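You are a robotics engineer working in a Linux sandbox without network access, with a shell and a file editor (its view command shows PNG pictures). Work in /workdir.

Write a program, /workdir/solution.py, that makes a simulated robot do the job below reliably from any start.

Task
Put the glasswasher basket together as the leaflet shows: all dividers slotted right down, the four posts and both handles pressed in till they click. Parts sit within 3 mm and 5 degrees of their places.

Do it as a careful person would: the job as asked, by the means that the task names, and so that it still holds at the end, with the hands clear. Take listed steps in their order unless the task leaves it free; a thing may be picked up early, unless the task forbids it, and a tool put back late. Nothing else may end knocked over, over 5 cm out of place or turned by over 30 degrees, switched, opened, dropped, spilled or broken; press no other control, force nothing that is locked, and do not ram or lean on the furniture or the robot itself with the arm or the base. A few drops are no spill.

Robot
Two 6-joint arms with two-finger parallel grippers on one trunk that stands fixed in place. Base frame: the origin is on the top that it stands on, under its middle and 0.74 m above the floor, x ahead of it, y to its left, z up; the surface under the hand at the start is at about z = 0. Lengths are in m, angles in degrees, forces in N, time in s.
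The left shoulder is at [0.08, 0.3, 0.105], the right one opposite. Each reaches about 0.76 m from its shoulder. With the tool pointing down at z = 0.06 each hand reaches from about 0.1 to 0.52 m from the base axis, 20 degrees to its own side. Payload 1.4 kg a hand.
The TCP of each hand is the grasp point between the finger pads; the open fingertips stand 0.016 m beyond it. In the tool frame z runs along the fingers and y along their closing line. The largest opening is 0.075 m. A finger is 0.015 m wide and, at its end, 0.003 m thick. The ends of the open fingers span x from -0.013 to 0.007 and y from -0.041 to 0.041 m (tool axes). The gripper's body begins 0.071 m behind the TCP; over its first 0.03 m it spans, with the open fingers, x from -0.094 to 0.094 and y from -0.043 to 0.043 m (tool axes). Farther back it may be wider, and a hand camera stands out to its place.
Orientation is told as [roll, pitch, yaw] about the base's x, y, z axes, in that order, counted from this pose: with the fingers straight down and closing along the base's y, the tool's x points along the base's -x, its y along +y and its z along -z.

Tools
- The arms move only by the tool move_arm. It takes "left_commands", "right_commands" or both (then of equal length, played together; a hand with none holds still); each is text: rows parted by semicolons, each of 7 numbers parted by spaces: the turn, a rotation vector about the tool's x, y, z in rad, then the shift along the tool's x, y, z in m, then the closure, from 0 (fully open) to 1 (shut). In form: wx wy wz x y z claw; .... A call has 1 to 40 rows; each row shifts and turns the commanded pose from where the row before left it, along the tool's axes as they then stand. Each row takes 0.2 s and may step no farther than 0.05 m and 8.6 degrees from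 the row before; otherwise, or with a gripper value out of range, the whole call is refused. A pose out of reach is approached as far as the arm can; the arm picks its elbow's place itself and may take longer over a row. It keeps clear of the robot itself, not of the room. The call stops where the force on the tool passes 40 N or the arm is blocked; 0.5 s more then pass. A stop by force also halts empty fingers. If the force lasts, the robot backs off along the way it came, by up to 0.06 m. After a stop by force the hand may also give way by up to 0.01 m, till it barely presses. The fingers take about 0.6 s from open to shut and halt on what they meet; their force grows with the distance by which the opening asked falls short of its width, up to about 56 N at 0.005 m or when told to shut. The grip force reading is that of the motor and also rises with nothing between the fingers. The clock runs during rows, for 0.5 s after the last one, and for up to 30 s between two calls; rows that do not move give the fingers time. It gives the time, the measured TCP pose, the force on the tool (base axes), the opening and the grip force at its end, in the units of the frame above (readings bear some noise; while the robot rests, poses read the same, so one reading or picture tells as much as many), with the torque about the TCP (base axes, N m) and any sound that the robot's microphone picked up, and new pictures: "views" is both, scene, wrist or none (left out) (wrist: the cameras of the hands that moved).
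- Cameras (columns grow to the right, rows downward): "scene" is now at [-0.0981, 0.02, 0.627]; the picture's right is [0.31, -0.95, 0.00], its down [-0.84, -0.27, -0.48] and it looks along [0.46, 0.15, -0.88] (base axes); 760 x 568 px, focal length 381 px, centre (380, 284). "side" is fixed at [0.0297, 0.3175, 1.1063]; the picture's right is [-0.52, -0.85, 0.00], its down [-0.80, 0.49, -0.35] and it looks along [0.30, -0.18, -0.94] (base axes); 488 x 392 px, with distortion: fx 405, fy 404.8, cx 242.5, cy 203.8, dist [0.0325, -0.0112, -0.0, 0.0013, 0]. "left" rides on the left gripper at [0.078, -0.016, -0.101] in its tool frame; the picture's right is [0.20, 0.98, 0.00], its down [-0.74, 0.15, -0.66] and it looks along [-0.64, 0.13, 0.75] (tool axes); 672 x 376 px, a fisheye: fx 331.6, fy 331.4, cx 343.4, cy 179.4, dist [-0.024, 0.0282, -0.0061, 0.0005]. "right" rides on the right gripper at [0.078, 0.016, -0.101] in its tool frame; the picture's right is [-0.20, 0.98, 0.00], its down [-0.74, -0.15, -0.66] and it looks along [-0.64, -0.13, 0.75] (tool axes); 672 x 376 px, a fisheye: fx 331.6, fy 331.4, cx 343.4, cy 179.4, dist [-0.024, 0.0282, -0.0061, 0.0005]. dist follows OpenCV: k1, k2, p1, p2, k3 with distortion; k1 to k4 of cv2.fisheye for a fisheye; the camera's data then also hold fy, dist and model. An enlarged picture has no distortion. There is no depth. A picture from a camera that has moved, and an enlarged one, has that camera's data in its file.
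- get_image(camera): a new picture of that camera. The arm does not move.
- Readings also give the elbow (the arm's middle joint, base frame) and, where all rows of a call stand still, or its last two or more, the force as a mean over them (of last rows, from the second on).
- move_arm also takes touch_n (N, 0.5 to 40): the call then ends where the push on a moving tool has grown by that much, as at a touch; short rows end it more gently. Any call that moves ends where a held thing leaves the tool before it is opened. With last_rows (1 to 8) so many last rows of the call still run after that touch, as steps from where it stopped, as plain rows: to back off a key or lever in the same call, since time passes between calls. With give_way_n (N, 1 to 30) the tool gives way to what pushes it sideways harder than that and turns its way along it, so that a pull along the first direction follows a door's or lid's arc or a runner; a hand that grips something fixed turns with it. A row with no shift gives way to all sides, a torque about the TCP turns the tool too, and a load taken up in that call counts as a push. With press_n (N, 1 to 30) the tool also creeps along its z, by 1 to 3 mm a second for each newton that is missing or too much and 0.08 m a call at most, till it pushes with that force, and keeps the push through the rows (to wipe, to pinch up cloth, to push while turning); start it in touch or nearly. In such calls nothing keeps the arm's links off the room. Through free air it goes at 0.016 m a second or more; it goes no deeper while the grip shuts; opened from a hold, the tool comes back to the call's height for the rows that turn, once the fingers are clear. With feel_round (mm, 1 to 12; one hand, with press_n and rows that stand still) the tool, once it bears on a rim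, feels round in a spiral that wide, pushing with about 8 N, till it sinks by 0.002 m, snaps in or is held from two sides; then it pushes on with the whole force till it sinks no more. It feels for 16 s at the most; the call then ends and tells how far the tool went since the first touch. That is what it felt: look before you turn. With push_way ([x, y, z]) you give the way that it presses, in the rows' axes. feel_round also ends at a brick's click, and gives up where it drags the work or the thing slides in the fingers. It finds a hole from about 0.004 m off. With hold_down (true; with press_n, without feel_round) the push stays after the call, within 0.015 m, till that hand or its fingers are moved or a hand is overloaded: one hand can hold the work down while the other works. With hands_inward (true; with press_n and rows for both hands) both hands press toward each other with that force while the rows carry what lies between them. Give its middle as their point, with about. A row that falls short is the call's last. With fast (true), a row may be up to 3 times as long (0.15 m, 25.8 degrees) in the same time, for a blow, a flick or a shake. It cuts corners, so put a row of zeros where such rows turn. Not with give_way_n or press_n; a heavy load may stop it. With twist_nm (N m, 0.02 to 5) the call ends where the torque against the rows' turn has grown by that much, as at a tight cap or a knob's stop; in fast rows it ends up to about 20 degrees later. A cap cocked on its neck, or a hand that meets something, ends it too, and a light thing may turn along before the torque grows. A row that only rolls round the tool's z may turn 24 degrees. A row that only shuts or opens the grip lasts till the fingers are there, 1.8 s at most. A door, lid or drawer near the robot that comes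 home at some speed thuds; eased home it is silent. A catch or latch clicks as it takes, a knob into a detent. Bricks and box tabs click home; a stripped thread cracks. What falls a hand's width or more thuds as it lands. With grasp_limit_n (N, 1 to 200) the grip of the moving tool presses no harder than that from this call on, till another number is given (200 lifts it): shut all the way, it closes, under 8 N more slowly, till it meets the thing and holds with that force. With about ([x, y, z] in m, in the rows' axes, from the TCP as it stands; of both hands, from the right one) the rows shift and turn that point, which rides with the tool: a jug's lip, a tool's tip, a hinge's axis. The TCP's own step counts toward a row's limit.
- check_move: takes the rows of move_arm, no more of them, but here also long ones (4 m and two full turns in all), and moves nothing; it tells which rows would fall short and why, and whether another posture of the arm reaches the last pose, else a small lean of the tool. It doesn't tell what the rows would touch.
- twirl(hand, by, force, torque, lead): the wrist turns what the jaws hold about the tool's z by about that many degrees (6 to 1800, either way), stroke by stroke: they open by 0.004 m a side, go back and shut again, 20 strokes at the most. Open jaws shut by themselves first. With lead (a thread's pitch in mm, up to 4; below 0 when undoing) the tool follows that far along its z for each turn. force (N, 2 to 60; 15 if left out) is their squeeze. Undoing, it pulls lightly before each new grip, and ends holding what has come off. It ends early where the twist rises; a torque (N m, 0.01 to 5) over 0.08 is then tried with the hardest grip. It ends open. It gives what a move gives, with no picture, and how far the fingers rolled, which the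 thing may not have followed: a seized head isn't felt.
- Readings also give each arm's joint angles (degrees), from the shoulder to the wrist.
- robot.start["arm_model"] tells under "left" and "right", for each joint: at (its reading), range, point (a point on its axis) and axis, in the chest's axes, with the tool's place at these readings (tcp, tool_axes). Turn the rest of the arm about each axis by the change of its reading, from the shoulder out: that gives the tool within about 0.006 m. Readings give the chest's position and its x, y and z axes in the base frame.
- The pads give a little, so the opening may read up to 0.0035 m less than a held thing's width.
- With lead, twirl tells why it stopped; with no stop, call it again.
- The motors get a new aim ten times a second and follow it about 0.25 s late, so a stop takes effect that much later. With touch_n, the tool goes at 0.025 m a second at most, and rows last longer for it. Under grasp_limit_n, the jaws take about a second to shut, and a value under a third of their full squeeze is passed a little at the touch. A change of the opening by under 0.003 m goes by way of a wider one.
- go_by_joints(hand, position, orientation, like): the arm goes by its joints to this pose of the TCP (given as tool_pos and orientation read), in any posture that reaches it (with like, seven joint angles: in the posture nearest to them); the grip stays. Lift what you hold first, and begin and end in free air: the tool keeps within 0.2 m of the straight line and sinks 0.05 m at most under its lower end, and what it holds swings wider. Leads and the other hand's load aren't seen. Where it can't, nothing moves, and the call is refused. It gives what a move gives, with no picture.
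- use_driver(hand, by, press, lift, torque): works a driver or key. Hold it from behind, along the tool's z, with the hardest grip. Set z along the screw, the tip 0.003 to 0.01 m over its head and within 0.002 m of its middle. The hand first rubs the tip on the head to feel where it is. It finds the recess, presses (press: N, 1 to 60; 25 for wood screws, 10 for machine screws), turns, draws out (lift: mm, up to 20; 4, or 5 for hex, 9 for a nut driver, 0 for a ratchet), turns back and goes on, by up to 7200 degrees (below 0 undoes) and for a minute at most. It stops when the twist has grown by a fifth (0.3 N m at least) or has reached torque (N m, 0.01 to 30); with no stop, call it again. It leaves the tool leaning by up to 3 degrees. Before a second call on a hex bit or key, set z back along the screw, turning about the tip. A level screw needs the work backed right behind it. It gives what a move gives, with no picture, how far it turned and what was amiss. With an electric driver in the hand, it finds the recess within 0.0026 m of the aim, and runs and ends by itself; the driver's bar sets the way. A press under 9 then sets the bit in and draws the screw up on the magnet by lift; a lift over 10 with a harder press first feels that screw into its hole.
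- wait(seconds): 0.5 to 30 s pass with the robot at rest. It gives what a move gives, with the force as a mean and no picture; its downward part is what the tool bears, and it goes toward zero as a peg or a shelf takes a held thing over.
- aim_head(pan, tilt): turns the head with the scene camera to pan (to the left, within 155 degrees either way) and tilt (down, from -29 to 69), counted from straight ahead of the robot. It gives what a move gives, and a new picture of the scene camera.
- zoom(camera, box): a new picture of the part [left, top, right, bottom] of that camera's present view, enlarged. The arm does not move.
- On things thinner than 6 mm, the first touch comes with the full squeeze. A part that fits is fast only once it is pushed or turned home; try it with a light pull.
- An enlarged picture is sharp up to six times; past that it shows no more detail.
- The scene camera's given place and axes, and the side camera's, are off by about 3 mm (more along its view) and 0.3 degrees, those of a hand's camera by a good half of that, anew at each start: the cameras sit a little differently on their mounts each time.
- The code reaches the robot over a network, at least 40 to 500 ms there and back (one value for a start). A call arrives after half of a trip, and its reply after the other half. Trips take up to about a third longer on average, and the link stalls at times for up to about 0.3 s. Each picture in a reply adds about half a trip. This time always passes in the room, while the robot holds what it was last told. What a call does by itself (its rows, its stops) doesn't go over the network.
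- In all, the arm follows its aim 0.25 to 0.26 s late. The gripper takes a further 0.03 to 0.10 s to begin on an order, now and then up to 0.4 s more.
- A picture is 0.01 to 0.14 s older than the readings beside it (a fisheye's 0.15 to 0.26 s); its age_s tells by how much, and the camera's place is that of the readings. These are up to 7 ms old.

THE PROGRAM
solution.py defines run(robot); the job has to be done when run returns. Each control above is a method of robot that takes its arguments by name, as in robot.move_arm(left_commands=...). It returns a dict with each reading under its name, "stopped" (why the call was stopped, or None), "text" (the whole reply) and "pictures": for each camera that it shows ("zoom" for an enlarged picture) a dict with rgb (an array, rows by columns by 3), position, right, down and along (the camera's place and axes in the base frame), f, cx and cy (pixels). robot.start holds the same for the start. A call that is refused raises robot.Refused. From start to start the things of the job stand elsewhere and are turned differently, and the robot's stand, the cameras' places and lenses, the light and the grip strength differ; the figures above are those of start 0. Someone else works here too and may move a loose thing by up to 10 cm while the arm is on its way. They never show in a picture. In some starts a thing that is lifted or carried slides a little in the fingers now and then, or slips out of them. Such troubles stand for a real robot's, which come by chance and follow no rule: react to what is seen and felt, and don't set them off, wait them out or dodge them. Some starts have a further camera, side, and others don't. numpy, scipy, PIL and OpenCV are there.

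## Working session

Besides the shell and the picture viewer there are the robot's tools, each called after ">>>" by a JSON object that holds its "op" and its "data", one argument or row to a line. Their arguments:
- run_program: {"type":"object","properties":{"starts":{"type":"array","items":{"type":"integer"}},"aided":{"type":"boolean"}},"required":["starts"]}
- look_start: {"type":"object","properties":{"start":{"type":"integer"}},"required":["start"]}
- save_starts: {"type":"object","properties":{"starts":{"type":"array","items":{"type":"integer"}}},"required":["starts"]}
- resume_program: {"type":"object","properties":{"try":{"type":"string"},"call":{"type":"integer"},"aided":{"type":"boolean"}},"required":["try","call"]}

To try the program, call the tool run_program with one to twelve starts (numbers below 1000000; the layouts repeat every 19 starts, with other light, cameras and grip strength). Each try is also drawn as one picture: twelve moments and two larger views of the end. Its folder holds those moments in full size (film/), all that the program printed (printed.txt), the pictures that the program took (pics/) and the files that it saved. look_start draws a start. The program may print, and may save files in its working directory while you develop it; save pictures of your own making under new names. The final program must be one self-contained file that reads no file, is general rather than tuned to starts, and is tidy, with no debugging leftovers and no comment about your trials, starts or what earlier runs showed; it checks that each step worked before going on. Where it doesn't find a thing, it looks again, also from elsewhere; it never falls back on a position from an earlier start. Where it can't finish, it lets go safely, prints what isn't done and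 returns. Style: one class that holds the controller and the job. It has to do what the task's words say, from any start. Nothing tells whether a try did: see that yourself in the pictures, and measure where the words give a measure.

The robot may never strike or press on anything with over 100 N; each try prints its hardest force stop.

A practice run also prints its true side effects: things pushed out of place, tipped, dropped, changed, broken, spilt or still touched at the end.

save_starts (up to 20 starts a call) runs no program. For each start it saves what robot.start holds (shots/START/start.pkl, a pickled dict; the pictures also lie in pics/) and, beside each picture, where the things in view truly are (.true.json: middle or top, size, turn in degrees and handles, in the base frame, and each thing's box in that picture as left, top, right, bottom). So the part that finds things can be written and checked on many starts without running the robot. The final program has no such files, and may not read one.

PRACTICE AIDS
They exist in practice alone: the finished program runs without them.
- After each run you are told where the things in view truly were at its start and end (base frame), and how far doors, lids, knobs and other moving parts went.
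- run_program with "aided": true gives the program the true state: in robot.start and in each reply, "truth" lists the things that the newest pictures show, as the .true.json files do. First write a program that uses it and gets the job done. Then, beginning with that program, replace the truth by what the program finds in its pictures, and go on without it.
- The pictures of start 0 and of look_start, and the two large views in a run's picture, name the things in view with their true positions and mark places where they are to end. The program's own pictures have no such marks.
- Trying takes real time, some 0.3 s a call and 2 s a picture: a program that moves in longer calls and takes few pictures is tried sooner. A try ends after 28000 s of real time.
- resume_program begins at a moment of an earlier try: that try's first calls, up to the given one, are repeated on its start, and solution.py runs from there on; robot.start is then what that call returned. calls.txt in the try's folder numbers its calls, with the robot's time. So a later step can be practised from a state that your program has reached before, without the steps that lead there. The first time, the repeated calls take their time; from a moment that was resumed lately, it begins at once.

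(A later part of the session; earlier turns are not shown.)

```bash
cd /workdir && cat src/f_steps.py
```

```text
    # ------------------------------------------------------------ steps

    def survey(self):
        """Finds the basket and the pans, and where the hands truly are."""
        self.fixtures = [(Record(boxes=np.array([(.4, 0, 0, .3, 1, .095)])), pose())]  # room for the unseen things
        for arm in self.arms:
            self.park(arm)
        self.find_basket()
        for pan in self.pans:
            self.find_pan(pan)
        self.fixtures = [self.leaflet()]
        for arm in self.arms:
            self.calibrate(arm)
            self.park(arm)
        return True

    def leaflet(self):
        """Room for the leaflet, which leans close behind the basket, between the pans."""
        middle = self.basket[:3, 3]
        side = unit(self.pans[0].pose[:3, 3] - self.pans[1].pose[:3, 3])
        ahead = np.cross(side, Z) * np.sign(np.cross(side, Z) @ middle)
        depth = ((corners_of([(BASKET, self.basket)]) - middle) @ ahead).max() + .02
        foot = frame(middle + depth * ahead, [ahead, np.cross(Z, ahead), Z])
        return Record(boxes=np.array([(.05, 0, .14, .05, .21, .14)])), foot @ pose(turn=18 * DEG * Y)

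    def calibrate(self, arm):
        middle = self.basket[:3, 3]
        toward = unit((middle - arm.points[0]) * (1, 1, 0))
        heading = pose(turn=np.arctan2(toward[1], toward[0]) * Z)
        choices = np.array(list(product((.08, .12, .16, .2), (10, 20, 30))))
        tools = np.array([pose(middle - short * toward + .16 * Z) @ heading @ pose(turn=-tilt * DEG * Y) @ HAND_DOWN
                          for short, tilt in choices])
        costs = self.stance_costs(arm, tools, FULL_OPENING, lambda T: [raised(T, -.02)], self.things())
        for index in np.argsort(costs + choices @ (10, .05))[:3]:
            self.travel(arm, tools[index])
            with suppress(RuntimeError):
                return self.locate_hand(arm, self.assembly(), self.basket)
        raise RuntimeError(f'the {arm.side} hand cannot be located')

    def fetch(self, kind, places):
        """Takes a part that stands loose in the basket, or else one from its pan; gives the arm."""
        pan = next(pan for pan, stock in zip(self.pans, STOCKS) if any(each is kind for each, _ in stock))
        if self.loose:
            stock, where, group, things = self.loose, self.basket, self.assembly(), []
        else:
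            self.find_pan(pan)
            stock, where, group = pan.parts, pan.pose, pan.parts + pan.racks
            things = placed(self.basket, self.assembly())
        sources = [T for each, T in placed(self.basket, self.loose) + placed(pan.pose, pan.parts) if each is kind]
        if not sources:
            raise RuntimeError(f'no {kind.name} is left')
        plan = self.plan(kind, sources, places, 0 if self.loose else None)
        arm, tool = plan.arm, plan.pose @ plan.grip
        safe, close = approach(tool, corners_of([(kind, plan.pose)])[:, 2].max())
        arm.opening = min(kind.thickness + .024, .036)
        arm.tried.append(tool)
        self.travel(arm, safe)
        for station in (close, tool):
            self.locate_hand(arm, group, where, things)
            self.settle(arm, station)
        self.set_opening(arm, 0)
        if not self.holds(arm, kind):
            raise RuntimeError(f'the fingers missed the {kind.name}')
        grip = inv(plan.pose) @ self.tool(arm)
        grip = pose(grip[:3, 3] * (1, 0, 1), np.cross(grip[:3, 1], Y)) @ pose(turn=turn_of(grip))
        stock.pop([i for i, (each, _) in enumerate(stock) if each is kind][plan.source])
        arm.load = Record(kind=kind, grip=grip, first_grip=grip, slide=np.zeros(6), plan=plan, pan=pan)
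        arm.tried.clear()
        self.snapped = False
        self.lift(arm)
        return arm

    def comes_up(self, arm):
        """Pulls lightly at a part in the basket, and looks whether it rises out of it."""
        start, low = arm.command, self.load_in_basket(arm)[2, 3]
        for pull in (.02, .03, .04):
            if not self.snapped:
                self.glide(arm, raised(start, pull), step=.008)
            if not self.snapped and self.load_in_basket(arm)[2, 3] > low + .01:
                with suppress(RuntimeError):
                    self.locate_hand(arm, self.assembly(), self.basket, self.loads())
                    if self.load_in_basket(arm)[2, 3] > low + .007:
                        return True
        return False

    def lift(self, arm):
        """Raises the held part clear; one that is fast in the basket is let go again."""
        kind, start, place = arm.load.kind, arm.command, self.load_in_basket(arm)[:3, 3]
        if (np.abs(place) > (.19, .15, .068)).any():
            self.glide(arm, raised(start, .045), step=.008)
        elif self.comes_up(arm):
            self.glide(arm, raised(start, max(.045, .09 - place[2])), step=.008)
        else:
            self.glide(arm, start)
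            self.leave(arm, home=True)
            raise RuntimeError(f'the {kind.name} is fast')

    def come_down(self, arm, command, sway):
        """Reaches a pose from above with every joint turning the same way each time."""
        above = raised(command, .03)
        aside = tool_at(arm, joints_for(arm, above) + sway)
        self.glide(arm, raised(arm.command, above[2, 3] - arm.command[2, 3]), aside, aside, above, above,
                   *between(above, command, .006), step=.009, rest=3)

    def miss(self, arm, local, height=None, share=.8):
        """Looks where the held part is.  Gives how far its ends are from their places, its lean,
        and the command that takes away a share of the miss and, if wanted, brings it to a height."""
        seen = self.sight_load(arm)
        goal, ends = self.basket @ local, arm.load.kind.ends
        off = inv(goal) @ seen
        rise = 0 if height is None else height - off[2, 3]
        wanted = goal @ pose(off[:3, 3] * (1 - share, 1 - share, 1) + share * rise * Z, (1 - share) * turn_of(off))
        command = as_read(arm, wanted @ inv(seen) @ as_true(arm, arm.command))
        return apply(off, ends) - ends, np.linalg.norm(off[:2, 2]), command

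    def load_in_basket(self, arm):
        return inv(self.basket) @ self.tool(arm) @ inv(arm.load.grip)

    def height(self, arm, local):
        return (self.load_in_basket(arm) - local)[2, 3]

    def enter(self, arm, local):
        """Brings the held part close over its place, then tries it lightly till it goes in."""
        kind = arm.load.kind
        q = joints_for(arm, arm.command)
        rise = q - joints_for(arm, raised(arm.command, -.018))
        sway = np.sign(rise) * np.maximum(np.array([1.2, 2, 2, 2, 2, 2.5]) * DEG - np.abs(rise), 0)
        self.sight_load(arm)
        command = as_read(arm, raised(self.basket @ local, kind.entry + .01) @ arm.load.grip)
        for share in (1, .8, .6, .6, .6):
            self.come_down(arm, command, sway)
            ends, lean, command = self.miss(arm, local, kind.entry + .005, share)
            if np.abs(ends[:, :2]).max() < 2.2 * MM and np.ptp(ends[:, 2]) < 3 * MM and lean < 1.5 * DEG:
                break
        depth = .014
        for count in range(10):
            self.come_down(arm, raised(command, -depth), sway)
            depth = .001 if (self.reading(arm) - arm.command)[2, 3] > .005 else .003
            aside = min(count, 2.2) * np.array([np.cos(2.4 * count), np.sin(2.4 * count)])
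            ends, _, command = self.miss(arm, flat(*aside) @ local)
            if ends[:, 2].max() < kind.entry - .0045 and np.abs(ends[:, 1]).max() < .005:
                return
        raise RuntimeError(f'the {kind.name} does not go in')

    def slot_down(self, arm, local):
        """Lowers a divider in its channels; where its slots meet others, it may need a shove."""
        self.glide(arm, raised(arm.command, .04 - self.height(arm, local)), step=.005)
        ends, _, command = self.miss(arm, local)
        if np.abs(ends[:, 1]).max() > .005 or ends[:, 2].max() > .054:
            raise RuntimeError(f'the {arm.load.kind.name} has missed its channel')
        self.glide(arm, command, raised(command, .02 - self.height(arm, local)), step=.003)
        lengthwise = (self.basket @ local)[:3, 0]
        for shove in (.005, -.005, .009, -.009):
            if self.height(arm, local) > .027:
                self.glide(arm, pose(shove * lengthwise) @ arm.command, arm.command, step=.002)
        if self.height(arm, local) > .027:
            self.glide(arm, self.reading(arm))
        else:
            self.glide(arm, raised(arm.command, -.002 - self.height(arm, local)), step=.004)

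    def press_home(self, arm, local):
        """Pushes a handle or a post straight down, harder and harder, till it snaps in."""
        self.glide(arm, raised(arm.command, -self.height(arm, local)), step=.003)
        resting, start, q = arm.command, self.reading(arm), joints_for(arm, arm.command)
        lever = (self.basket @ local - self.tool(arm))[:3, 3]
        give = jacobian(arm, q).T @ np.r_[-Z, np.cross(Z, lever)] / STIFFNESS
        with suppress(RuntimeError):
            for force in np.arange(2.5, min(21, PAD_TORQUE / (np.hypot(*lever[:2]) + MM)), 2.5):
                if self.snapped or np.linalg.norm((self.reading(arm) - start)[:3, 3]) > .012:
                    break
                self.glide(arm, tool_at(arm, q + force * give), step=.004, rest=1)
        self.glide(arm, resting)
        if not self.snapped and self.miss(arm, local)[0][:, 2].max() > .008:
            raise RuntimeError(f'the {arm.load.kind.name} has missed its hole')

    def release(self, arm):
        kind, arm.load = arm.load.kind, None
        self.set_opening(arm, kind.thickness + .012)
        self.glide(arm, raised(arm.command, kind.entry + HOVER))
        self.park(arm)

    def inspect(self, kind, guesses):
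        """Measures a part that stands near one of these poses, which are told from the basket."""
        view = self.follow_basket([(kind, T) for T in guesses])
        guesses = self.basket @ np.array(guesses)
        view.things = [(thing, T) for thing, T in self.things() if thing is not kind
                       or np.linalg.norm((guesses - T)[:, :3, 3], axis=1).min() > .02]
        result = max((fit([(kind, pose())], view, guess, (1, .5, .3), (1, .5, 1.5), enough=.6) for guess in guesses),
                     key=lambda result: result.quality)
        return inv(self.basket) @ result.pose if result.quality > .5 else None

    def leave(self, arm, home):
        """Lets the held part go in the basket and looks how it stands there.  It is done if it has
        snapped in or was felt to be home, and is then seen to sit in its place."""
        kind, last = arm.load.kind, self.load_in_basket(arm)
        places = next(places for each, places in STEPS if each is kind)
        last, place = min(product(last @ kind.turns, places),
                          key=lambda pair: np.abs((pair[0] - pair[1]) * (1, 1, 1, 10)).sum())
        self.loose = [(kind, last)]
        self.release(arm)
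        stands = self.inspect(kind, [place, last] if last[2, 3] > place[2, 3] + .01 else [place])
        done = self.snapped if stands is None else (home or self.snapped) and sits(kind, stands, place)
        if done:
            self.seated.append((kind, place))
        self.loose = [] if done else [(kind, last if stands is None else stands)]
        return done

    def install(self, arm, places):
        """Puts the held part in the place that was planned for it, if its grip allows."""
        kind, plan = arm.load.kind, arm.load.plan
        options = [(*self.fitting_costs(arm, kind, place, arm.load.grip[None]), place) for place in places]
        _, (goal,), place = min(options, key=lambda option: option[0][0] + 10 * (option[2] is not plan.place))
        final, local = place is plan.goal or len(places) == 1, inv(self.basket) @ goal
        self.travel(arm, raised(goal, kind.entry + HOVER) @ arm.load.grip)
        if self.check_basket(self.basket_view()).quality < self.least_fit:
            raise RuntimeError('the basket is not where it was')
        self.enter(arm, local)
        if not kind.pins:
            self.slot_down(arm, local)
        elif final:
            self.press_home(arm, local)
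        else:
            self.glide(arm, raised(arm.command, .004 - self.height(arm, local)), step=.003)
        if not self.leave(arm, home=final and not kind.pins) and final:
            raise RuntimeError(f'the {kind.name} is not right down')

    def seek(self, arm):
        """Looks for a part that has slipped out: where it was taken from, and more or less far down in its place."""
        kind, plan, pan = arm.load.kind, arm.load.plan, arm.load.pan
        self.release(arm)
        stands = self.inspect(kind, [inv(self.basket) @ plan.pose] + [raised(plan.place, up) for up in (0, .015, .03)])
        if stands is not None and (np.abs(stands[:2, 3]) < (.19, .15)).all():
            self.loose.append((kind, stands))
        elif stands is not None:
            pan.parts.append((kind, inv(pan.pose) @ plan.pose))
        else:
            print(f'A {kind.name} has slipped out and is lost')

    def recover(self):
        """Gets the hands clear after a step has failed, and looks where the basket is."""
        for arm in self.arms:
            if arm.load and not self.holds(arm, arm.load.kind):
                self.seek(arm)
            if not arm.load and arm.opening == 0:
                self.set_opening(arm, .035)
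            if arm.load:
                self.glide(arm, self.reading(arm))
                self.lift(arm)
            elif self.tool(arm)[2, 3] < .15:
                self.glide(arm, raised(self.reading(arm), .01), raised(self.reading(arm), .06))
            self.park(arm)
        if self.basket is not None:
            self.follow_basket()
            self.least_fit = CONFIRMED_FIT

    def put_back(self, arm):
        """Sets the held part down where it was taken from."""
        tool = arm.load.plan.pose @ arm.load.grip
        with suppress(*self.failures):
            self.travel(arm, raised(tool, .035))
        for _ in range(60):
            if self.tool(arm)[2, 3] > tool[2, 3] and self.upward_force(arm) < 8:
                self.glide(arm, raised(arm.command, -.005))
        self.release(arm)

    def open_places(self, places):
        return [place for place in places if not any(place is taken for _, taken in self.seated)]

    def advance(self, kind, places, count):
        """Moves a part on toward its place, unless count parts are seated; tells if they are then."""
        if len(self.seated) < count:
            places = self.open_places(places)
            self.install(next((arm for arm in self.arms if arm.load), None) or self.fetch(kind, places), places)
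        return len(self.seated) == count

    def persist(self, step, *arguments):
        """Repeats a step till it tells that it is done, getting the hands clear after each failure."""
        failed, self.least_fit = False, BASKET_FIT
        for _ in range(ATTEMPTS):
            try:
                if failed:
                    self.recover()
                failed = False
                if step(*arguments):
                    return
            except self.failures as failure:
                failed = True
                print('Setback:', failure)
        raise RuntimeError('a step keeps failing')

    def run(self):
        try:
            self.persist(self.survey)
            for kind, places in STEPS:
                for _ in places:
                    self.persist(self.advance, kind, places, len(self.seated) + 1)
            self.seated = [(kind, place) for kind, place in self.seated
                           if sits(kind, self.inspect(kind, [place]), place)]
        except self.failures as failure:
            print('Stopped:', failure)
            for arm in self.arms:
                with suppress(*self.failures):
                    (self.put_back if arm.load else self.park)(arm)
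        for kind, places in STEPS:
            if self.open_places(places):
                print(f'Not done: {len(self.open_places(places))} of the {kind.name}s')


def run(robot):
    BasketAssembly(robot).run()
```

```bash
cd /workdir && cat src/c_vision.py && cat dev/exp7.py && cat dev/cal0.py dev/cal1.py
```

```text
# ---------------------------------------------------------------- pictures
# A group is a list of (shape, pose) that move as one.  A view is an undistorted picture with
# its camera, and with the things (a group) and balls that may hide something in it.

def camera_pose(picture):
    return frame(picture['position'], [picture['right'], picture['down'], picture['along']])


def white_balance(rgb):
    """Channel gains that make the commonest near-grey tone grey."""
    pixels = rgb[::4, ::4].reshape(-1, 3).astype(float)
    pixels = pixels[(pixels.min(1) > 50) & (pixels.max(1) < 245)]
    tones = pixels / pixels.mean(1, keepdims=True)
    grey = np.ones(3)
    for share in (60, 40, 30):
        off = np.linalg.norm(tones - grey, axis=1)
        grey = np.median(tones[off <= np.percentile(off, share)], axis=0)
    return np.float32(1 / grey)


def tint(rgb, colour):
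    """How well pixels show a colour; from about 1 up they do."""
    r, g, b = np.moveaxis(rgb, -1, 0)
    light = (r + g + b) / 3 + 12
    if colour == 'beige':
        redness = (r - g) / light
        return np.minimum(((r + g) / 2 - b) / light / .12,
                          np.minimum(redness / .06 + 1.6, (.36 - redness) / .1))
    if colour == 'white':
        return np.minimum(2 - np.ptp(rgb, axis=-1) / light / .14, light / 100)
    if colour == 'dark':
        return np.minimum(2 - light / 130, 2 - np.ptp(rgb, axis=-1) / light / .3)
    if colour == 'red':
        return (r - np.maximum(g, b)) / light / .5
    if colour == 'green':
        return (g - np.maximum(r, b)) / light / .18
    return (b - np.maximum(r, g)) / light / .2


def project(view, points):
    local = apply(inv(view.pose), points)
    return local[..., :2] / np.maximum(local[..., 2:], MM) * view.focal + view.centre, local


def placed(T, group):
    return [(thing, T @ local) for thing, local in group]


def corners_of(group):
    signs = np.array(list(product(SIGNS, repeat=3)))
    return np.vstack([apply(T, box[:3] + signs * box[3:]) for thing, T in group for box in thing.boxes])


def hidden(points, eye, things=(), balls=()):
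    """Which points have a thing or a ball between them and the eye."""
    result = np.zeros(len(points), bool)
    for thing, T in things:
        start = apply(inv(T), points)
        ray = (apply(inv(T), eye) - start + 1e-12)[:, None]
        low, high = ((thing.boxes[:, :3] + side * thing.boxes[:, 3:] - start[:, None]) / ray
                     for side in SIGNS)
        enter, leave = np.minimum(low, high).max(2), np.maximum(low, high).min(2)
        result |= (np.maximum(enter, 0) < np.minimum(leave, 1)).any(1)
    if len(balls):
        middles, reach = balls[:, :3] - eye, np.linalg.norm(points - eye, axis=1)
        depth = unit(points - eye) @ middles.T
        near = dot(middles, middles) - depth ** 2 < balls[:, 3] ** 2
        result |= (near & (depth > .04) & (depth < reach[:, None])).any(1)
    return result


def outline(thing, eye):
    """Place, direction and outward side of the edges that bound a thing as seen from the eye."""
    edges = thing.edges
    sight = unit(eye - edges[:, :3])
    a, b = dot(sight, edges[:, 6:9]), dot(sight, edges[:, 9:12])
    if thing is BASKET:
        edges = edges[(b > .15) & ~hidden(edges[:, :3], eye, [(thing, pose())])]
        return edges[:, :3], edges[:, 3:6], edges[:, 6:9]
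    edges, sight, a, b = (values[a * b < 0] for values in (edges, sight, a, b))
    out = unit(np.abs(b)[:, None] * edges[:, 6:9] + np.abs(a)[:, None] * edges[:, 9:12])
    points = edges[:, :3] + edges[:, 12:] * out
    steps = np.outer(SIGNS, np.geomspace(.8, 130, 26)).reshape(-1, 1)
    rays = (points / MM + (.6 + .45 * edges[:, 12:] / MM) * out)[:, None] + steps * sight[:, None]
    free = ~np.any([inside(rays).any(1) for inside in thing.inside], axis=0)
    return points[free], edges[free, 3:6], out[free]


def visible_edges(group, T, view):
    """The outlines that a view may show of a group at T, in the group's own frame.  The telling
    ones, by which a fit is judged, are those that are surely in sight."""
    eye, rows = view.pose[:3, 3], []
    cores = view.balls - np.maximum(view.balls - .01, 0) * (0, 0, 0, .4)
    for index, (thing, local) in enumerate(group):
        points, direction, out = outline(thing, apply(inv(T @ local), eye))
        others = view.things + placed(T, group[:index] + group[index + 1:])
        places = apply(T @ local, points)
        free = ~hidden(places, eye, others, cores)
        telling = (places[:, 2] > (.05 if thing is BASKET else .01)) & ~hidden(places, eye, balls=view.balls)
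        rows.append(np.c_[apply(local, points), direction @ local[:3, :3].T, out @ local[:3, :3].T,
                          np.full(len(points), index), telling][free])
    return np.vstack(rows)


def match_edges(group, edges, T, view, width):
    """Looks across each edge, up to width away, for the border of its thing's colour."""
    pixels, local = project(view, apply(T, edges[:, :3]))
    tangent, outward = (project(view, apply(T, edges[:, :3] + 1e-4 * edges[:, i:i + 3]))[0] - pixels
                        for i in (3, 6))
    tangent = unit(tangent)
    normal = tangent[:, ::-1] * (-1, 1)
    spread = dot(outward, normal)
    limit = np.array(view.image.shape[1::-1]) - 4
    seen = (local[:, 2] > .02) & ((pixels > 3) & (pixels < limit)).all(1) & (np.abs(spread) > .04)
    normal = (normal * np.sign(spread)[:, None])[seen]
    edges, pixels, tangent = edges[seen], pixels[seen], tangent[seen]
    reach = np.clip(width * view.focal / local[seen, 2], 2, 24)
    match = Record(points=edges[:, :3], normal=normal, pixels=pixels, reach=reach,
                   owner=edges[:, 9].astype(int), telling=edges[:, 10] > 0, found=reach < 0)
    if not len(edges):
        return match
    offsets = np.arange(-2 * int(reach.max()) - 5, 2 * int(reach.max()) + 6) / 2
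    across = pixels[:, None] + offsets[:, None] * normal[:, None]
    profile = sum(cv2.remap(view.image, np.float32(across + step * tangent[:, None]), None,
                            cv2.INTER_CUBIC, borderMode=cv2.BORDER_REPLICATE) for step in (-.7, .7)) / 2
    change = profile[:, 4:-2] - profile[:, 2:-4]
    slope = np.sqrt(np.einsum('ijk,ijk->ij', change, change))
    offsets = offsets[3:-3]
    peak = (slope > np.roll(slope, 1, 1)) & (slope >= np.roll(slope, -1, 1)) & (slope > 4)
    peak &= np.abs(offsets) <= reach[:, None]
    peak[:, [0, -1]] = False
    row, column = np.nonzero(peak)
    inside, outside = profile[row, column], profile[row, column + 6]
    merit = np.sqrt(np.minimum(slope[row, column], 40)) * np.exp(-(offsets[column] / reach[row]) ** 2)
    for index, (thing, _) in enumerate(group):
        own = match.owner[row] == index
        within = tint(inside[own], thing.colour)
        if thing is BASKET:
            merit[own] *= (within > .7) & ((inside[own] - outside[own]) @ (.5, .5, -1) > 0)
        else:
            merit[own] *= (within > .8) * np.where(tint(outside[own], thing.colour) < .8 * within, 1, .25)
    score = np.zeros_like(slope)
    score[row, column] = merit
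    best = np.maximum(score.argmax(1), 1)
    a, b, c = (slope[np.arange(len(best)), best + i] for i in (-1, 0, 1))
    offset = offsets[best] + np.clip((a - c) / np.minimum(a - 2 * b + c, -1e-6), -1, 1) / 4
    match.pixels, match.found = pixels + offset[:, None] * normal, score.max(1) > 0
    return match


def doubt(axes, turn, shift, more=0):
    """How far something may be turned (degrees) and shifted (mm) in the frame axes, as a
    covariance, to which more is added."""
    return Record(axes=axes, spread=np.diag(np.r_[np.ones(3) * turn * DEG, np.ones(3) * shift * MM] ** 2) + more)


def moved(sightings, doubts, state):
    """The move for each doubt, and the pose that each sighting's group then has."""
    moves = [d.axes @ pose(state[..., i, 3:], state[..., i, :3]) @ inv(d.axes) for i, d in enumerate(doubts)]
    return moves, [reduce(np.matmul, [*map(np.linalg.matrix_power, moves, senses), guess])
                   for _, guess, _, senses in sightings]


def refine(sightings, doubts, state):
    """Finds the moves, one for each doubt, that lay the edges of the sightings on those seen.

    A sighting is a group, its guessed pose, a view, and for each doubt whether it moves the
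    group (1), the camera (-1) or neither against the other (0).
    """
    weight = block_diag(*(inv(d.spread) for d in doubts))
    moves, places = moved(sightings, doubts, state)
    for width in (8, 5, 3, 1.5, 1):
        if width in (8, 1.5):
            edges = [visible_edges(group, T, view) for (group, _, view, _), T in zip(sightings, places)]
        matches = [match_edges(group, e, T, view, width * MM)
                   for (group, _, view, _), e, T in zip(sightings, edges, places)]
        for _ in range(3):
            matrix, vector = weight.copy(), weight @ state.ravel()
            for (_, _, view, senses), m, T in zip(sightings, matches, places):
                points = apply(T, m.points)
                pixels, local = project(view, points)
                depth = np.maximum(local[:, 2:], MM)
                m.error = dot(pixels - m.pixels, m.normal)
                pull = np.c_[m.normal, -dot(m.normal, local[:, :2] / depth)] * view.focal / depth
                pull = pull @ view.pose[:3, :3].T
                slopes = np.hstack([sense * values @ d.axes[:3, :3] for sense, d in zip(senses, doubts)
                                    for values in (np.cross(points - d.axes[:3, 3], pull), pull)])
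                trust = m.found / (1 + (4 * m.error / m.reach) ** 2) / np.maximum(1, m.reach / 3) ** 2
                matrix += slopes.T @ (slopes * trust[:, None])
                vector += slopes.T @ (trust * m.error)
            state = state - np.linalg.solve(matrix, vector).reshape(-1, 6)
            moves, places = moved(sightings, doubts, state)
    for m in matches:
        m.hit = m.found & (np.abs(m.error) < .4 * m.reach + .2)
    hits, seen = np.array([((m.hit & m.telling).sum(), m.telling.sum()) for m in matches]).T
    shares, evidence = hits / np.maximum(seen, 20), np.minimum(seen, 50) + 1
    quality = np.average(shares, weights=evidence)
    return Record(moves=moves, pose=places[0], places=places, state=state, matches=matches, shares=shares,
                  evidence=evidence, quality=quality, merit=quality - .003 * state.ravel() @ weight @ state.ravel())


def beginnings(sightings, doubts):
    """Of many random moves, those that lay the shapes best on their colours."""
    probes = []
    for group, guess, view, _ in sightings:
        edges = visible_edges(group, guess, view)
        pixels, local = project(view, apply(guess, edges[:, :3]))
        size = np.array(view.image.shape[1::-1])
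        edges = edges[(np.abs(pixels / size - .5) < .6).all(1) & (local[:, 2] > .02) & (edges[:, 10] > 0)]
        small = cv2.resize(view.image, None, fx=.25, fy=.25, interpolation=cv2.INTER_AREA)
        masks = []
        for thing, _ in group:
            mask = np.clip(tint(small, thing.colour), 0, 1)
            if thing is BASKET:
                mask *= small.mean(2) / (np.percentile(mask * small.mean(2), 97) + 1)
            masks.append(cv2.GaussianBlur(mask, (0, 0), 1.5))
        probes.append((edges[::len(edges) // 120 + 1], np.array(masks), view))
    random, roots = np.random.default_rng(0), np.linalg.cholesky([d.spread for d in doubts])

    def scaled(states):
        return np.einsum('dij,ndj->ndi', roots, states)

    best = np.zeros((80, len(doubts), 6))
    for step in (1, .4, .25, .15):
        states = np.repeat(best, 25, 0) + step * random.normal(size=(2000, len(doubts), 6))
        score = -.002 * (states ** 2).sum((1, 2))
        for (edges, masks, view), T in zip(probes, moved(sightings, doubts, scaled(states))[1]):
            for side in SIGNS:
                pixels = project(view, apply(T, edges[:, :3] + side * .005 * edges[:, 6:9]))[0] / 4
                column, row = np.moveaxis(np.clip(pixels, 0, np.array(masks.shape[:0:-1]) - 1).astype(int), -1, 0)
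                score -= side * masks[edges[:, 9].astype(int), row, column].sum(1) / max(len(edges), 20)
        best = states[np.argsort(-score)[:len(best)]]
    chosen = []
    for state in best:
        if all(np.abs(state - other).max() > .6 for other in chosen):
            chosen.append(state)
    return scaled(chosen)


def solve(sightings, doubts, enough=.75, tries=4, start=0):
    """The best of several refinements."""
    best = refine(sightings, doubts, np.zeros((len(doubts), 6)) + start)
    if best.quality < enough:
        for state in beginnings(sightings, doubts)[:tries]:
            best = max(best, refine(sightings, doubts, state), key=lambda result: result.merit)
            if best.quality >= enough:
                break
    return best


def fit(group, view, guess, turn, shift, **options):
    """The pose of a group near a guess."""
    return solve([(group, guess, view, [1])], [doubt(guess, turn, shift)], **options)


def search(group, view, count=4):
    """The likeliest poses on the table for a group, judged by where its colours show."""
    cell, border = .005, 45
    xs, ys = np.arange(-.3, 1.15, cell), np.arange(-1, 1.1, cell)
    ground = np.stack(np.meshgrid(xs, ys, [0], indexing='ij'), -1)[:, :, 0]
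    covered = np.ones(view.image.shape[:2], np.float32)
    if view.things:
        hull = cv2.convexHull(np.int32(project(view, corners_of(view.things))[0]))
        cv2.fillConvexPoly(covered, hull, 0)
    light = view.image.mean(2) + 12
    darker = np.minimum(4 - 4 * light / cv2.blur(light, (25, 25)), tint(view.image, 'dark')) / 2
    layers, spots = {}, []
    for thing, local in group:
        for x, y, z in apply(local, thing.spots):
            key = thing.colour, round(z, 3)
            if key not in layers:
                mask = darker if thing.colour == 'dark' else 2 * tint(view.image, thing.colour) - 1
                mask = np.clip(mask, 0, 1) * covered
                layer = cv2.remap(mask, np.float32(project(view, ground + z * Z)[0]), None, cv2.INTER_LINEAR)
                layers[key] = cv2.GaussianBlur(layer, (0, 0), .7) * (.1 if thing.colour == 'white' else 1)
            spots.append((layers[key], complex(x, y) / cell))
    peaks = []
    for yaw in np.arange(0, 360, 3) * DEG:
        score = np.zeros((len(xs) - 2 * border, len(ys) - 2 * border), np.float32)
        for layer, spot in spots:
            spot = spot * np.exp(1j * yaw) + border * (1 + 1j)
            score += layer[round(spot.real):, round(spot.imag):][:score.shape[0], :score.shape[1]]
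        i, j = np.unravel_index(score.argmax(), score.shape)
        peaks.append((score[i, j], pose(ground[i + border, j + border], yaw * Z)))
    chosen = []
    for _, T in sorted(peaks, key=lambda peak: -peak[0]):
        if len(chosen) < count and all(np.abs(T - other).max() > .08 for other in chosen):
            chosen.append(T)
    return chosen

# calibration viewpoints
class Cal(Debug):
    def calibrate(s, arm):
        middle = s.basket[:3, 3]; toward = unit((middle - arm.points[0]) * (1, 1, 0)); heading = pose(turn=np.arctan2(toward[1], toward[0]) * Z)
        for short, z, tilt in [(.16, .16, 10), (.2, .16, 10), (.24, .16, 10), (.2, .16, 20), (.2, .21, 20), (.16, .21, 20), (.2, .2, 10), (.12, .16, 10)]:
            tool = pose(middle - short * toward + z * Z) @ heading @ pose(turn=-tilt * DEG * Y) @ HAND_DOWN
            cost = s.stance_costs(arm, tool[None], FULL_OPENING, lambda T: [raised(T, -.02)], s.things())[0]
            say('CAND', arm.side, short, z, tilt, round(cost, 1), COUNT[0] + 1)
            if cost > 12: continue
            s.travel(arm, tool)
            with suppress(RuntimeError): s.locate_hand(arm, s.assembly(), s.basket, least=.62)
def run(robot):
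    job = Cal(robot); guarded(job, job.survey)
# truth for the first calibration pictures by a heavy search
from refit import *
from multiprocessing import Pool
def one(run):
    out=[]
    for f in sorted(glob.glob('/workdir/runs/%s/fits/[0-9]*.pkl'%run))[:50]:
        d=pickle.load(open(f,'rb'))
        if len(d['sightings'])!=1 or d['sightings'][0][3][0]!=-1 or d['doubts'][0]['sigma'][0]<2.9*DEG: continue
        k=int(os.path.basename(f)[:-4])
        try: d=load(run,k)
        except Exception as e: continue
        tool=d.doubts[0].axes; D=[doubt(tool,4,20)]; best=refine(d.sightings,D,d.state)
        if best.quality<.8:
            for t,s in ((3,8),(3,14),(4,18)):
                for st in beginnings(d.sightings,[doubt(tool,t,s)])[:10]:
                    best=max(best,refine(d.sightings,D,st),key=lambda r:r.quality)
            B=d.sightings[0][1]
            for _ in range(2):
              for i,j in product((-1,0,1),repeat=2):
                st=best.state.copy(); st[0,3:]+=tool[:3,:3].T@B[:3,:3]@(i*.0225,j*.021,0)
                best=max(best,refine(d.sightings,D,st),key=lambda r:r.quality)
        out.append((run,k,d.quality,best.quality,best.state[0],np.linalg.norm(best.state[0,3:]-d.state[0,3:])/MM))
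    return out
if __name__=='__main__':
    runs=[os.path.basename(r) for p in sys.argv[1:] for r in sorted(glob.glob('/workdir/runs/%s_*'%p))]
    O=sum(Pool(2).map(one,runs,1),[]); pickle.dump(O,open('/tmp/cal.pkl','wb')); print(len(O))
    for o in O:
        if o[3]<.75 or o[5]>2: print(o[0],int(o[0].split('start')[1])%19,o[1],'%.2f %.2f'%o[2:4],np.round(np.r_[o[4][:3]/DEG,o[4][3:]/MM],1),'%.1f'%o[5])
    S=np.array([np.r_[o[4][:3]/DEG,o[4][3:]/MM] for o in O if '11414' not in o[0]]); print(S.mean(0),S.std(0),np.abs(S).max(0)); print(np.corrcoef(S.T))
from refit import *
from multiprocessing import Pool
import time
O=pickle.load(open('/tmp/cal.pkl','rb'))
O=[o for o in O if '11414' not in o[0] or o[1] in (5,6,7,46)]
start=pickle.load(open('/workdir/shots/1/start.pkl','rb')); ARMS=[arm_geometry(start,s) for s in ('left','right')]
A=np.eye(15); A[6,2:4]=np.array([.77,1.47])*6/11; A[6,6]=.8*6/11
def hop(S,D,r,enough):
    # second search, round the best so far
    return r
def variants(S,tool,P):
    yield 'old',solve(S,[doubt(tool,3,6)],tries=8)
    yield 'iso12',solve(S,[doubt(tool,3,12)],tries=8)
    yield 'cov',solve(S,[doubt(tool,1.5,6,P)],tries=8)
    yield 'cov20',solve(S,[doubt(tool,1.5,6,P)],tries=20)
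def one(a):
    i,o=a; d=load(o[0],o[1]); g,B,v,n=d.sightings[0]; tool=d.doubts[0].axes; true=tool@pose(o[4][3:],o[4][:3])
    arm=min(ARMS,key=lambda a:-unit(tool[:2,3]-a.points[0][:2])@-tool[:2,0]); r=np.random.default_rng(i); out=[]
    sl=error_slopes(arm,tool); P=sl@sl.T
    for scale in (0,1.6):
        guess=tool
        if scale:
            m=sl@A@r.normal(size=15)*scale; m[3:]+=r.normal(size=3)*3*MM; guess=true@inv(pose(m[3:],m[:3]))
        M=guess@inv(tool); w=Record(**{**vars(v),'pose':M@v.pose,'balls':carried(M,v.balls)})
        for name,res in variants([(g,B,w,n)],guess,P):
            x=inv(true)@res.moves[0]@guess
            out.append((name,scale,o[0],o[1],res.quality,o[3],np.linalg.norm(x[:3,3])/MM,np.linalg.norm((inv(true)@guess)[:3,3])/MM,np.linalg.norm(turn_of(inv(true)@guess))/DEG))
    return out
if __name__=='__main__':
    R=sum(Pool(2).map(one,list(enumerate(O)),4),[])
    for scale in (0,1.6):
      for name in dict.fromkeys(r[0] for r in R):
        X=[r for r in R if r[0]==name and r[1]==scale]; bad=[r for r in X if r[6]>3]
        print(scale,name,len(X),'bad',len(bad),'their q',sorted(round(float(r[4]),2) for r in bad)[::-1][:12], 'miss',np.percentile([r[7] for r in X],[50,90,100]),np.percentile([r[8] for r in X],[50,90,100]))
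    for r in R:
        if r[0]==R[-1][0] and r[6]>3: print(r[1:4],int(r[2].split('start')[1])%19,np.round(r[4:],2))
```

```bash
cd /workdir && for d in runs/032_*; do echo == $d; grep -E "CAND" $d/log.txt | cut -c1-100; done
```

```text
== runs/032_start111
CAND left 0.16 0.16 10 0.9 5
CAND left 0.2 0.16 10 3.4 6
CAND left 0.24 0.16 10 46.8 7
CAND left 0.2 0.16 20 1.0 7
CAND left 0.2 0.21 20 10.7 8
CAND left 0.16 0.21 20 3.0 9
CAND left 0.2 0.2 10 inf 10
CAND left 0.12 0.16 10 0.0 10
CAND right 0.16 0.16 10 1.6 11
CAND right 0.2 0.16 10 0.6 12
CAND right 0.24 0.16 10 0.1 13
CAND right 0.2 0.16 20 0.0 14
CAND right 0.2 0.21 20 0.4 15
CAND right 0.16 0.21 20 1.8 16
CAND right 0.2 0.2 10 24.3 17
CAND right 0.12 0.16 10 19.5 17
== runs/032_start11400
CAND left 0.16 0.16 10 51.2 5
CAND left 0.2 0.16 10 inf 5
CAND left 0.24 0.16 10 inf 5
CAND left 0.2 0.16 20 inf 5
CAND left 0.2 0.21 20 inf 5
CAND left 0.16 0.21 20 inf 5
CAND left 0.2 0.2 10 inf 5
CAND left 0.12 0.16 10 4.2 5
CAND right 0.16 0.16 10 7.0 6
CAND right 0.2 0.16 10 3.0 7
CAND right 0.24 0.16 10 0.5 8
CAND right 0.2 0.16 20 0.0 9
CAND right 0.2 0.21 20 1.7 10
CAND right 0.16 0.21 20 8.2 11
CAND right 0.2 0.2 10 inf 12
CAND right 0.12 0.16 10 inf 12
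== runs/032_start11403
CAND left 0.16 0.16 10 0.0 5
CAND left 0.2 0.16 10 2.5 6
CAND left 0.24 0.16 10 7.7 7
CAND left 0.2 0.16 20 0.0 8
CAND left 0.2 0.21 20 7.1 9
CAND left 0.16 0.21 20 2.8 10
CAND left 0.2 0.2 10 46.3 11
CAND left 0.12 0.16 10 0.3 11
CAND right 0.16 0.16 10 0.1 12
CAND right 0.2 0.16 10 1.9 13
CAND right 0.24 0.16 10 7.8 14
CAND right 0.2 0.16 20 0.0 15
CAND right 0.2 0.21 20 6.8 16
CAND right 0.16 0.21 20 2.1 17
CAND right 0.2 0.2 10 29.3 18
CAND right 0.12 0.16 10 0.0 18
== runs/032_start11407
CAND left 0.16 0.16 10 0.0 5
CAND left 0.2 0.16 10 0.0 6
CAND left 0.24 0.16 10 0.0 7
CAND left 0.2 0.16 20 0.0 8
CAND left 0.2 0.21 20 0.0 9
CAND left 0.16 0.21 20 0.0 10
CAND left 0.2 0.2 10 5.0 11
CAND left 0.12 0.16 10 0.2 12
CAND right 0.16 0.16 10 0.2 13
CAND right 0.2 0.16 10 1.9 14
CAND right 0.24 0.16 10 12.5 15
CAND right 0.2 0.16 20 0.1 15
CAND right 0.2 0.21 20 7.5 16
CAND right 0.16 0.21 20 2.1 17
CAND right 0.2 0.2 10 27.8 18
CAND right 0.12 0.16 10 0.0 18
== runs/032_start11411
CAND left 0.16 0.16 10 1.0 5
CAND left 0.2 0.16 10 4.2 6
CAND left 0.24 0.16 10 inf 7
CAND left 0.2 0.16 20 1.5 7
CAND left 0.2 0.21 20 11.8 8
CAND left 0.16 0.21 20 3.8 9
CAND left 0.2 0.2 10 inf 10
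CAND left 0.12 0.16 10 0.0 10
CAND right 0.16 0.16 10 0.0 11
CAND right 0.2 0.16 10 0.6 12
CAND right 0.24 0.16 10 3.6 13
CAND right 0.2 0.16 20 0.0 14
CAND right 0.2 0.21 20 3.3 15
CAND right 0.16 0.21 20 0.8 16
CAND right 0.2 0.2 10 13.3 17
CAND right 0.12 0.16 10 0.0 17
== runs/032_start11414
CAND left 0.16 0.16 10 0.1 5
CAND left 0.2 0.16 10 0.0 6
CAND left 0.24 0.16 10 1.4 7
CAND left 0.2 0.16 20 0.0 8
CAND left 0.2 0.21 20 1.1 9
CAND left 0.16 0.21 20 0.0 10
CAND left 0.2 0.2 10 6.4 11
CAND left 0.12 0.16 10 0.0 12
CAND right 0.16 0.16 10 0.0 13
CAND right 0.2 0.16 10 0.0 14
CAND right 0.24 0.16 10 1.5 15
CAND right 0.2 0.16 20 0.0 16
CAND right 0.2 0.21 20 1.3 17
CAND right 0.16 0.21 20 0.0 18
CAND right 0.2 0.2 10 7.6 19
CAND right 0.12 0.16 10 0.0 20
== runs/032_start11417
CAND left 0.16 0.16 10 0.7 5
CAND left 0.2 0.16 10 2.7 6
CAND left 0.24 0.16 10 31.1 7
CAND left 0.2 0.16 20 0.9 7
CAND left 0.2 0.21 20 9.4 8
CAND left 0.16 0.21 20 2.4 9
CAND left 0.2 0.2 10 38.1 10
CAND left 0.12 0.16 10 0.0 10
CAND right 0.16 0.16 10 0.0 11
CAND right 0.2 0.16 10 0.0 12
CAND right 0.24 0.16 10 0.3 13
CAND right 0.2 0.16 20 0.0 14
CAND right 0.2 0.21 20 0.4 15
CAND right 0.16 0.21 20 0.0 16
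CAND right 0.2 0.2 10 7.4 17
CAND right 0.12 0.16 10 0.0 18
== runs/032_start5754
CAND left 0.16 0.16 10 1.1 5
CAND left 0.2 0.16 10 3.3 6
CAND left 0.24 0.16 10 46.7 7
CAND left 0.2 0.16 20 1.0 7
CAND left 0.2 0.21 20 10.5 8
CAND left 0.16 0.21 20 3.0 9
CAND left 0.2 0.2 10 inf 10
CAND left 0.12 0.16 10 0.0 10
CAND right 0.16 0.16 10 1.9 11
CAND right 0.2 0.16 10 0.6 12
CAND right 0.24 0.16 10 0.1 13
CAND right 0.2 0.16 20 0.0 14
CAND right 0.2 0.21 20 0.4 15
CAND right 0.16 0.21 20 1.7 16
CAND right 0.2 0.2 10 21.0 17
CAND right 0.12 0.16 10 15.8 17
```

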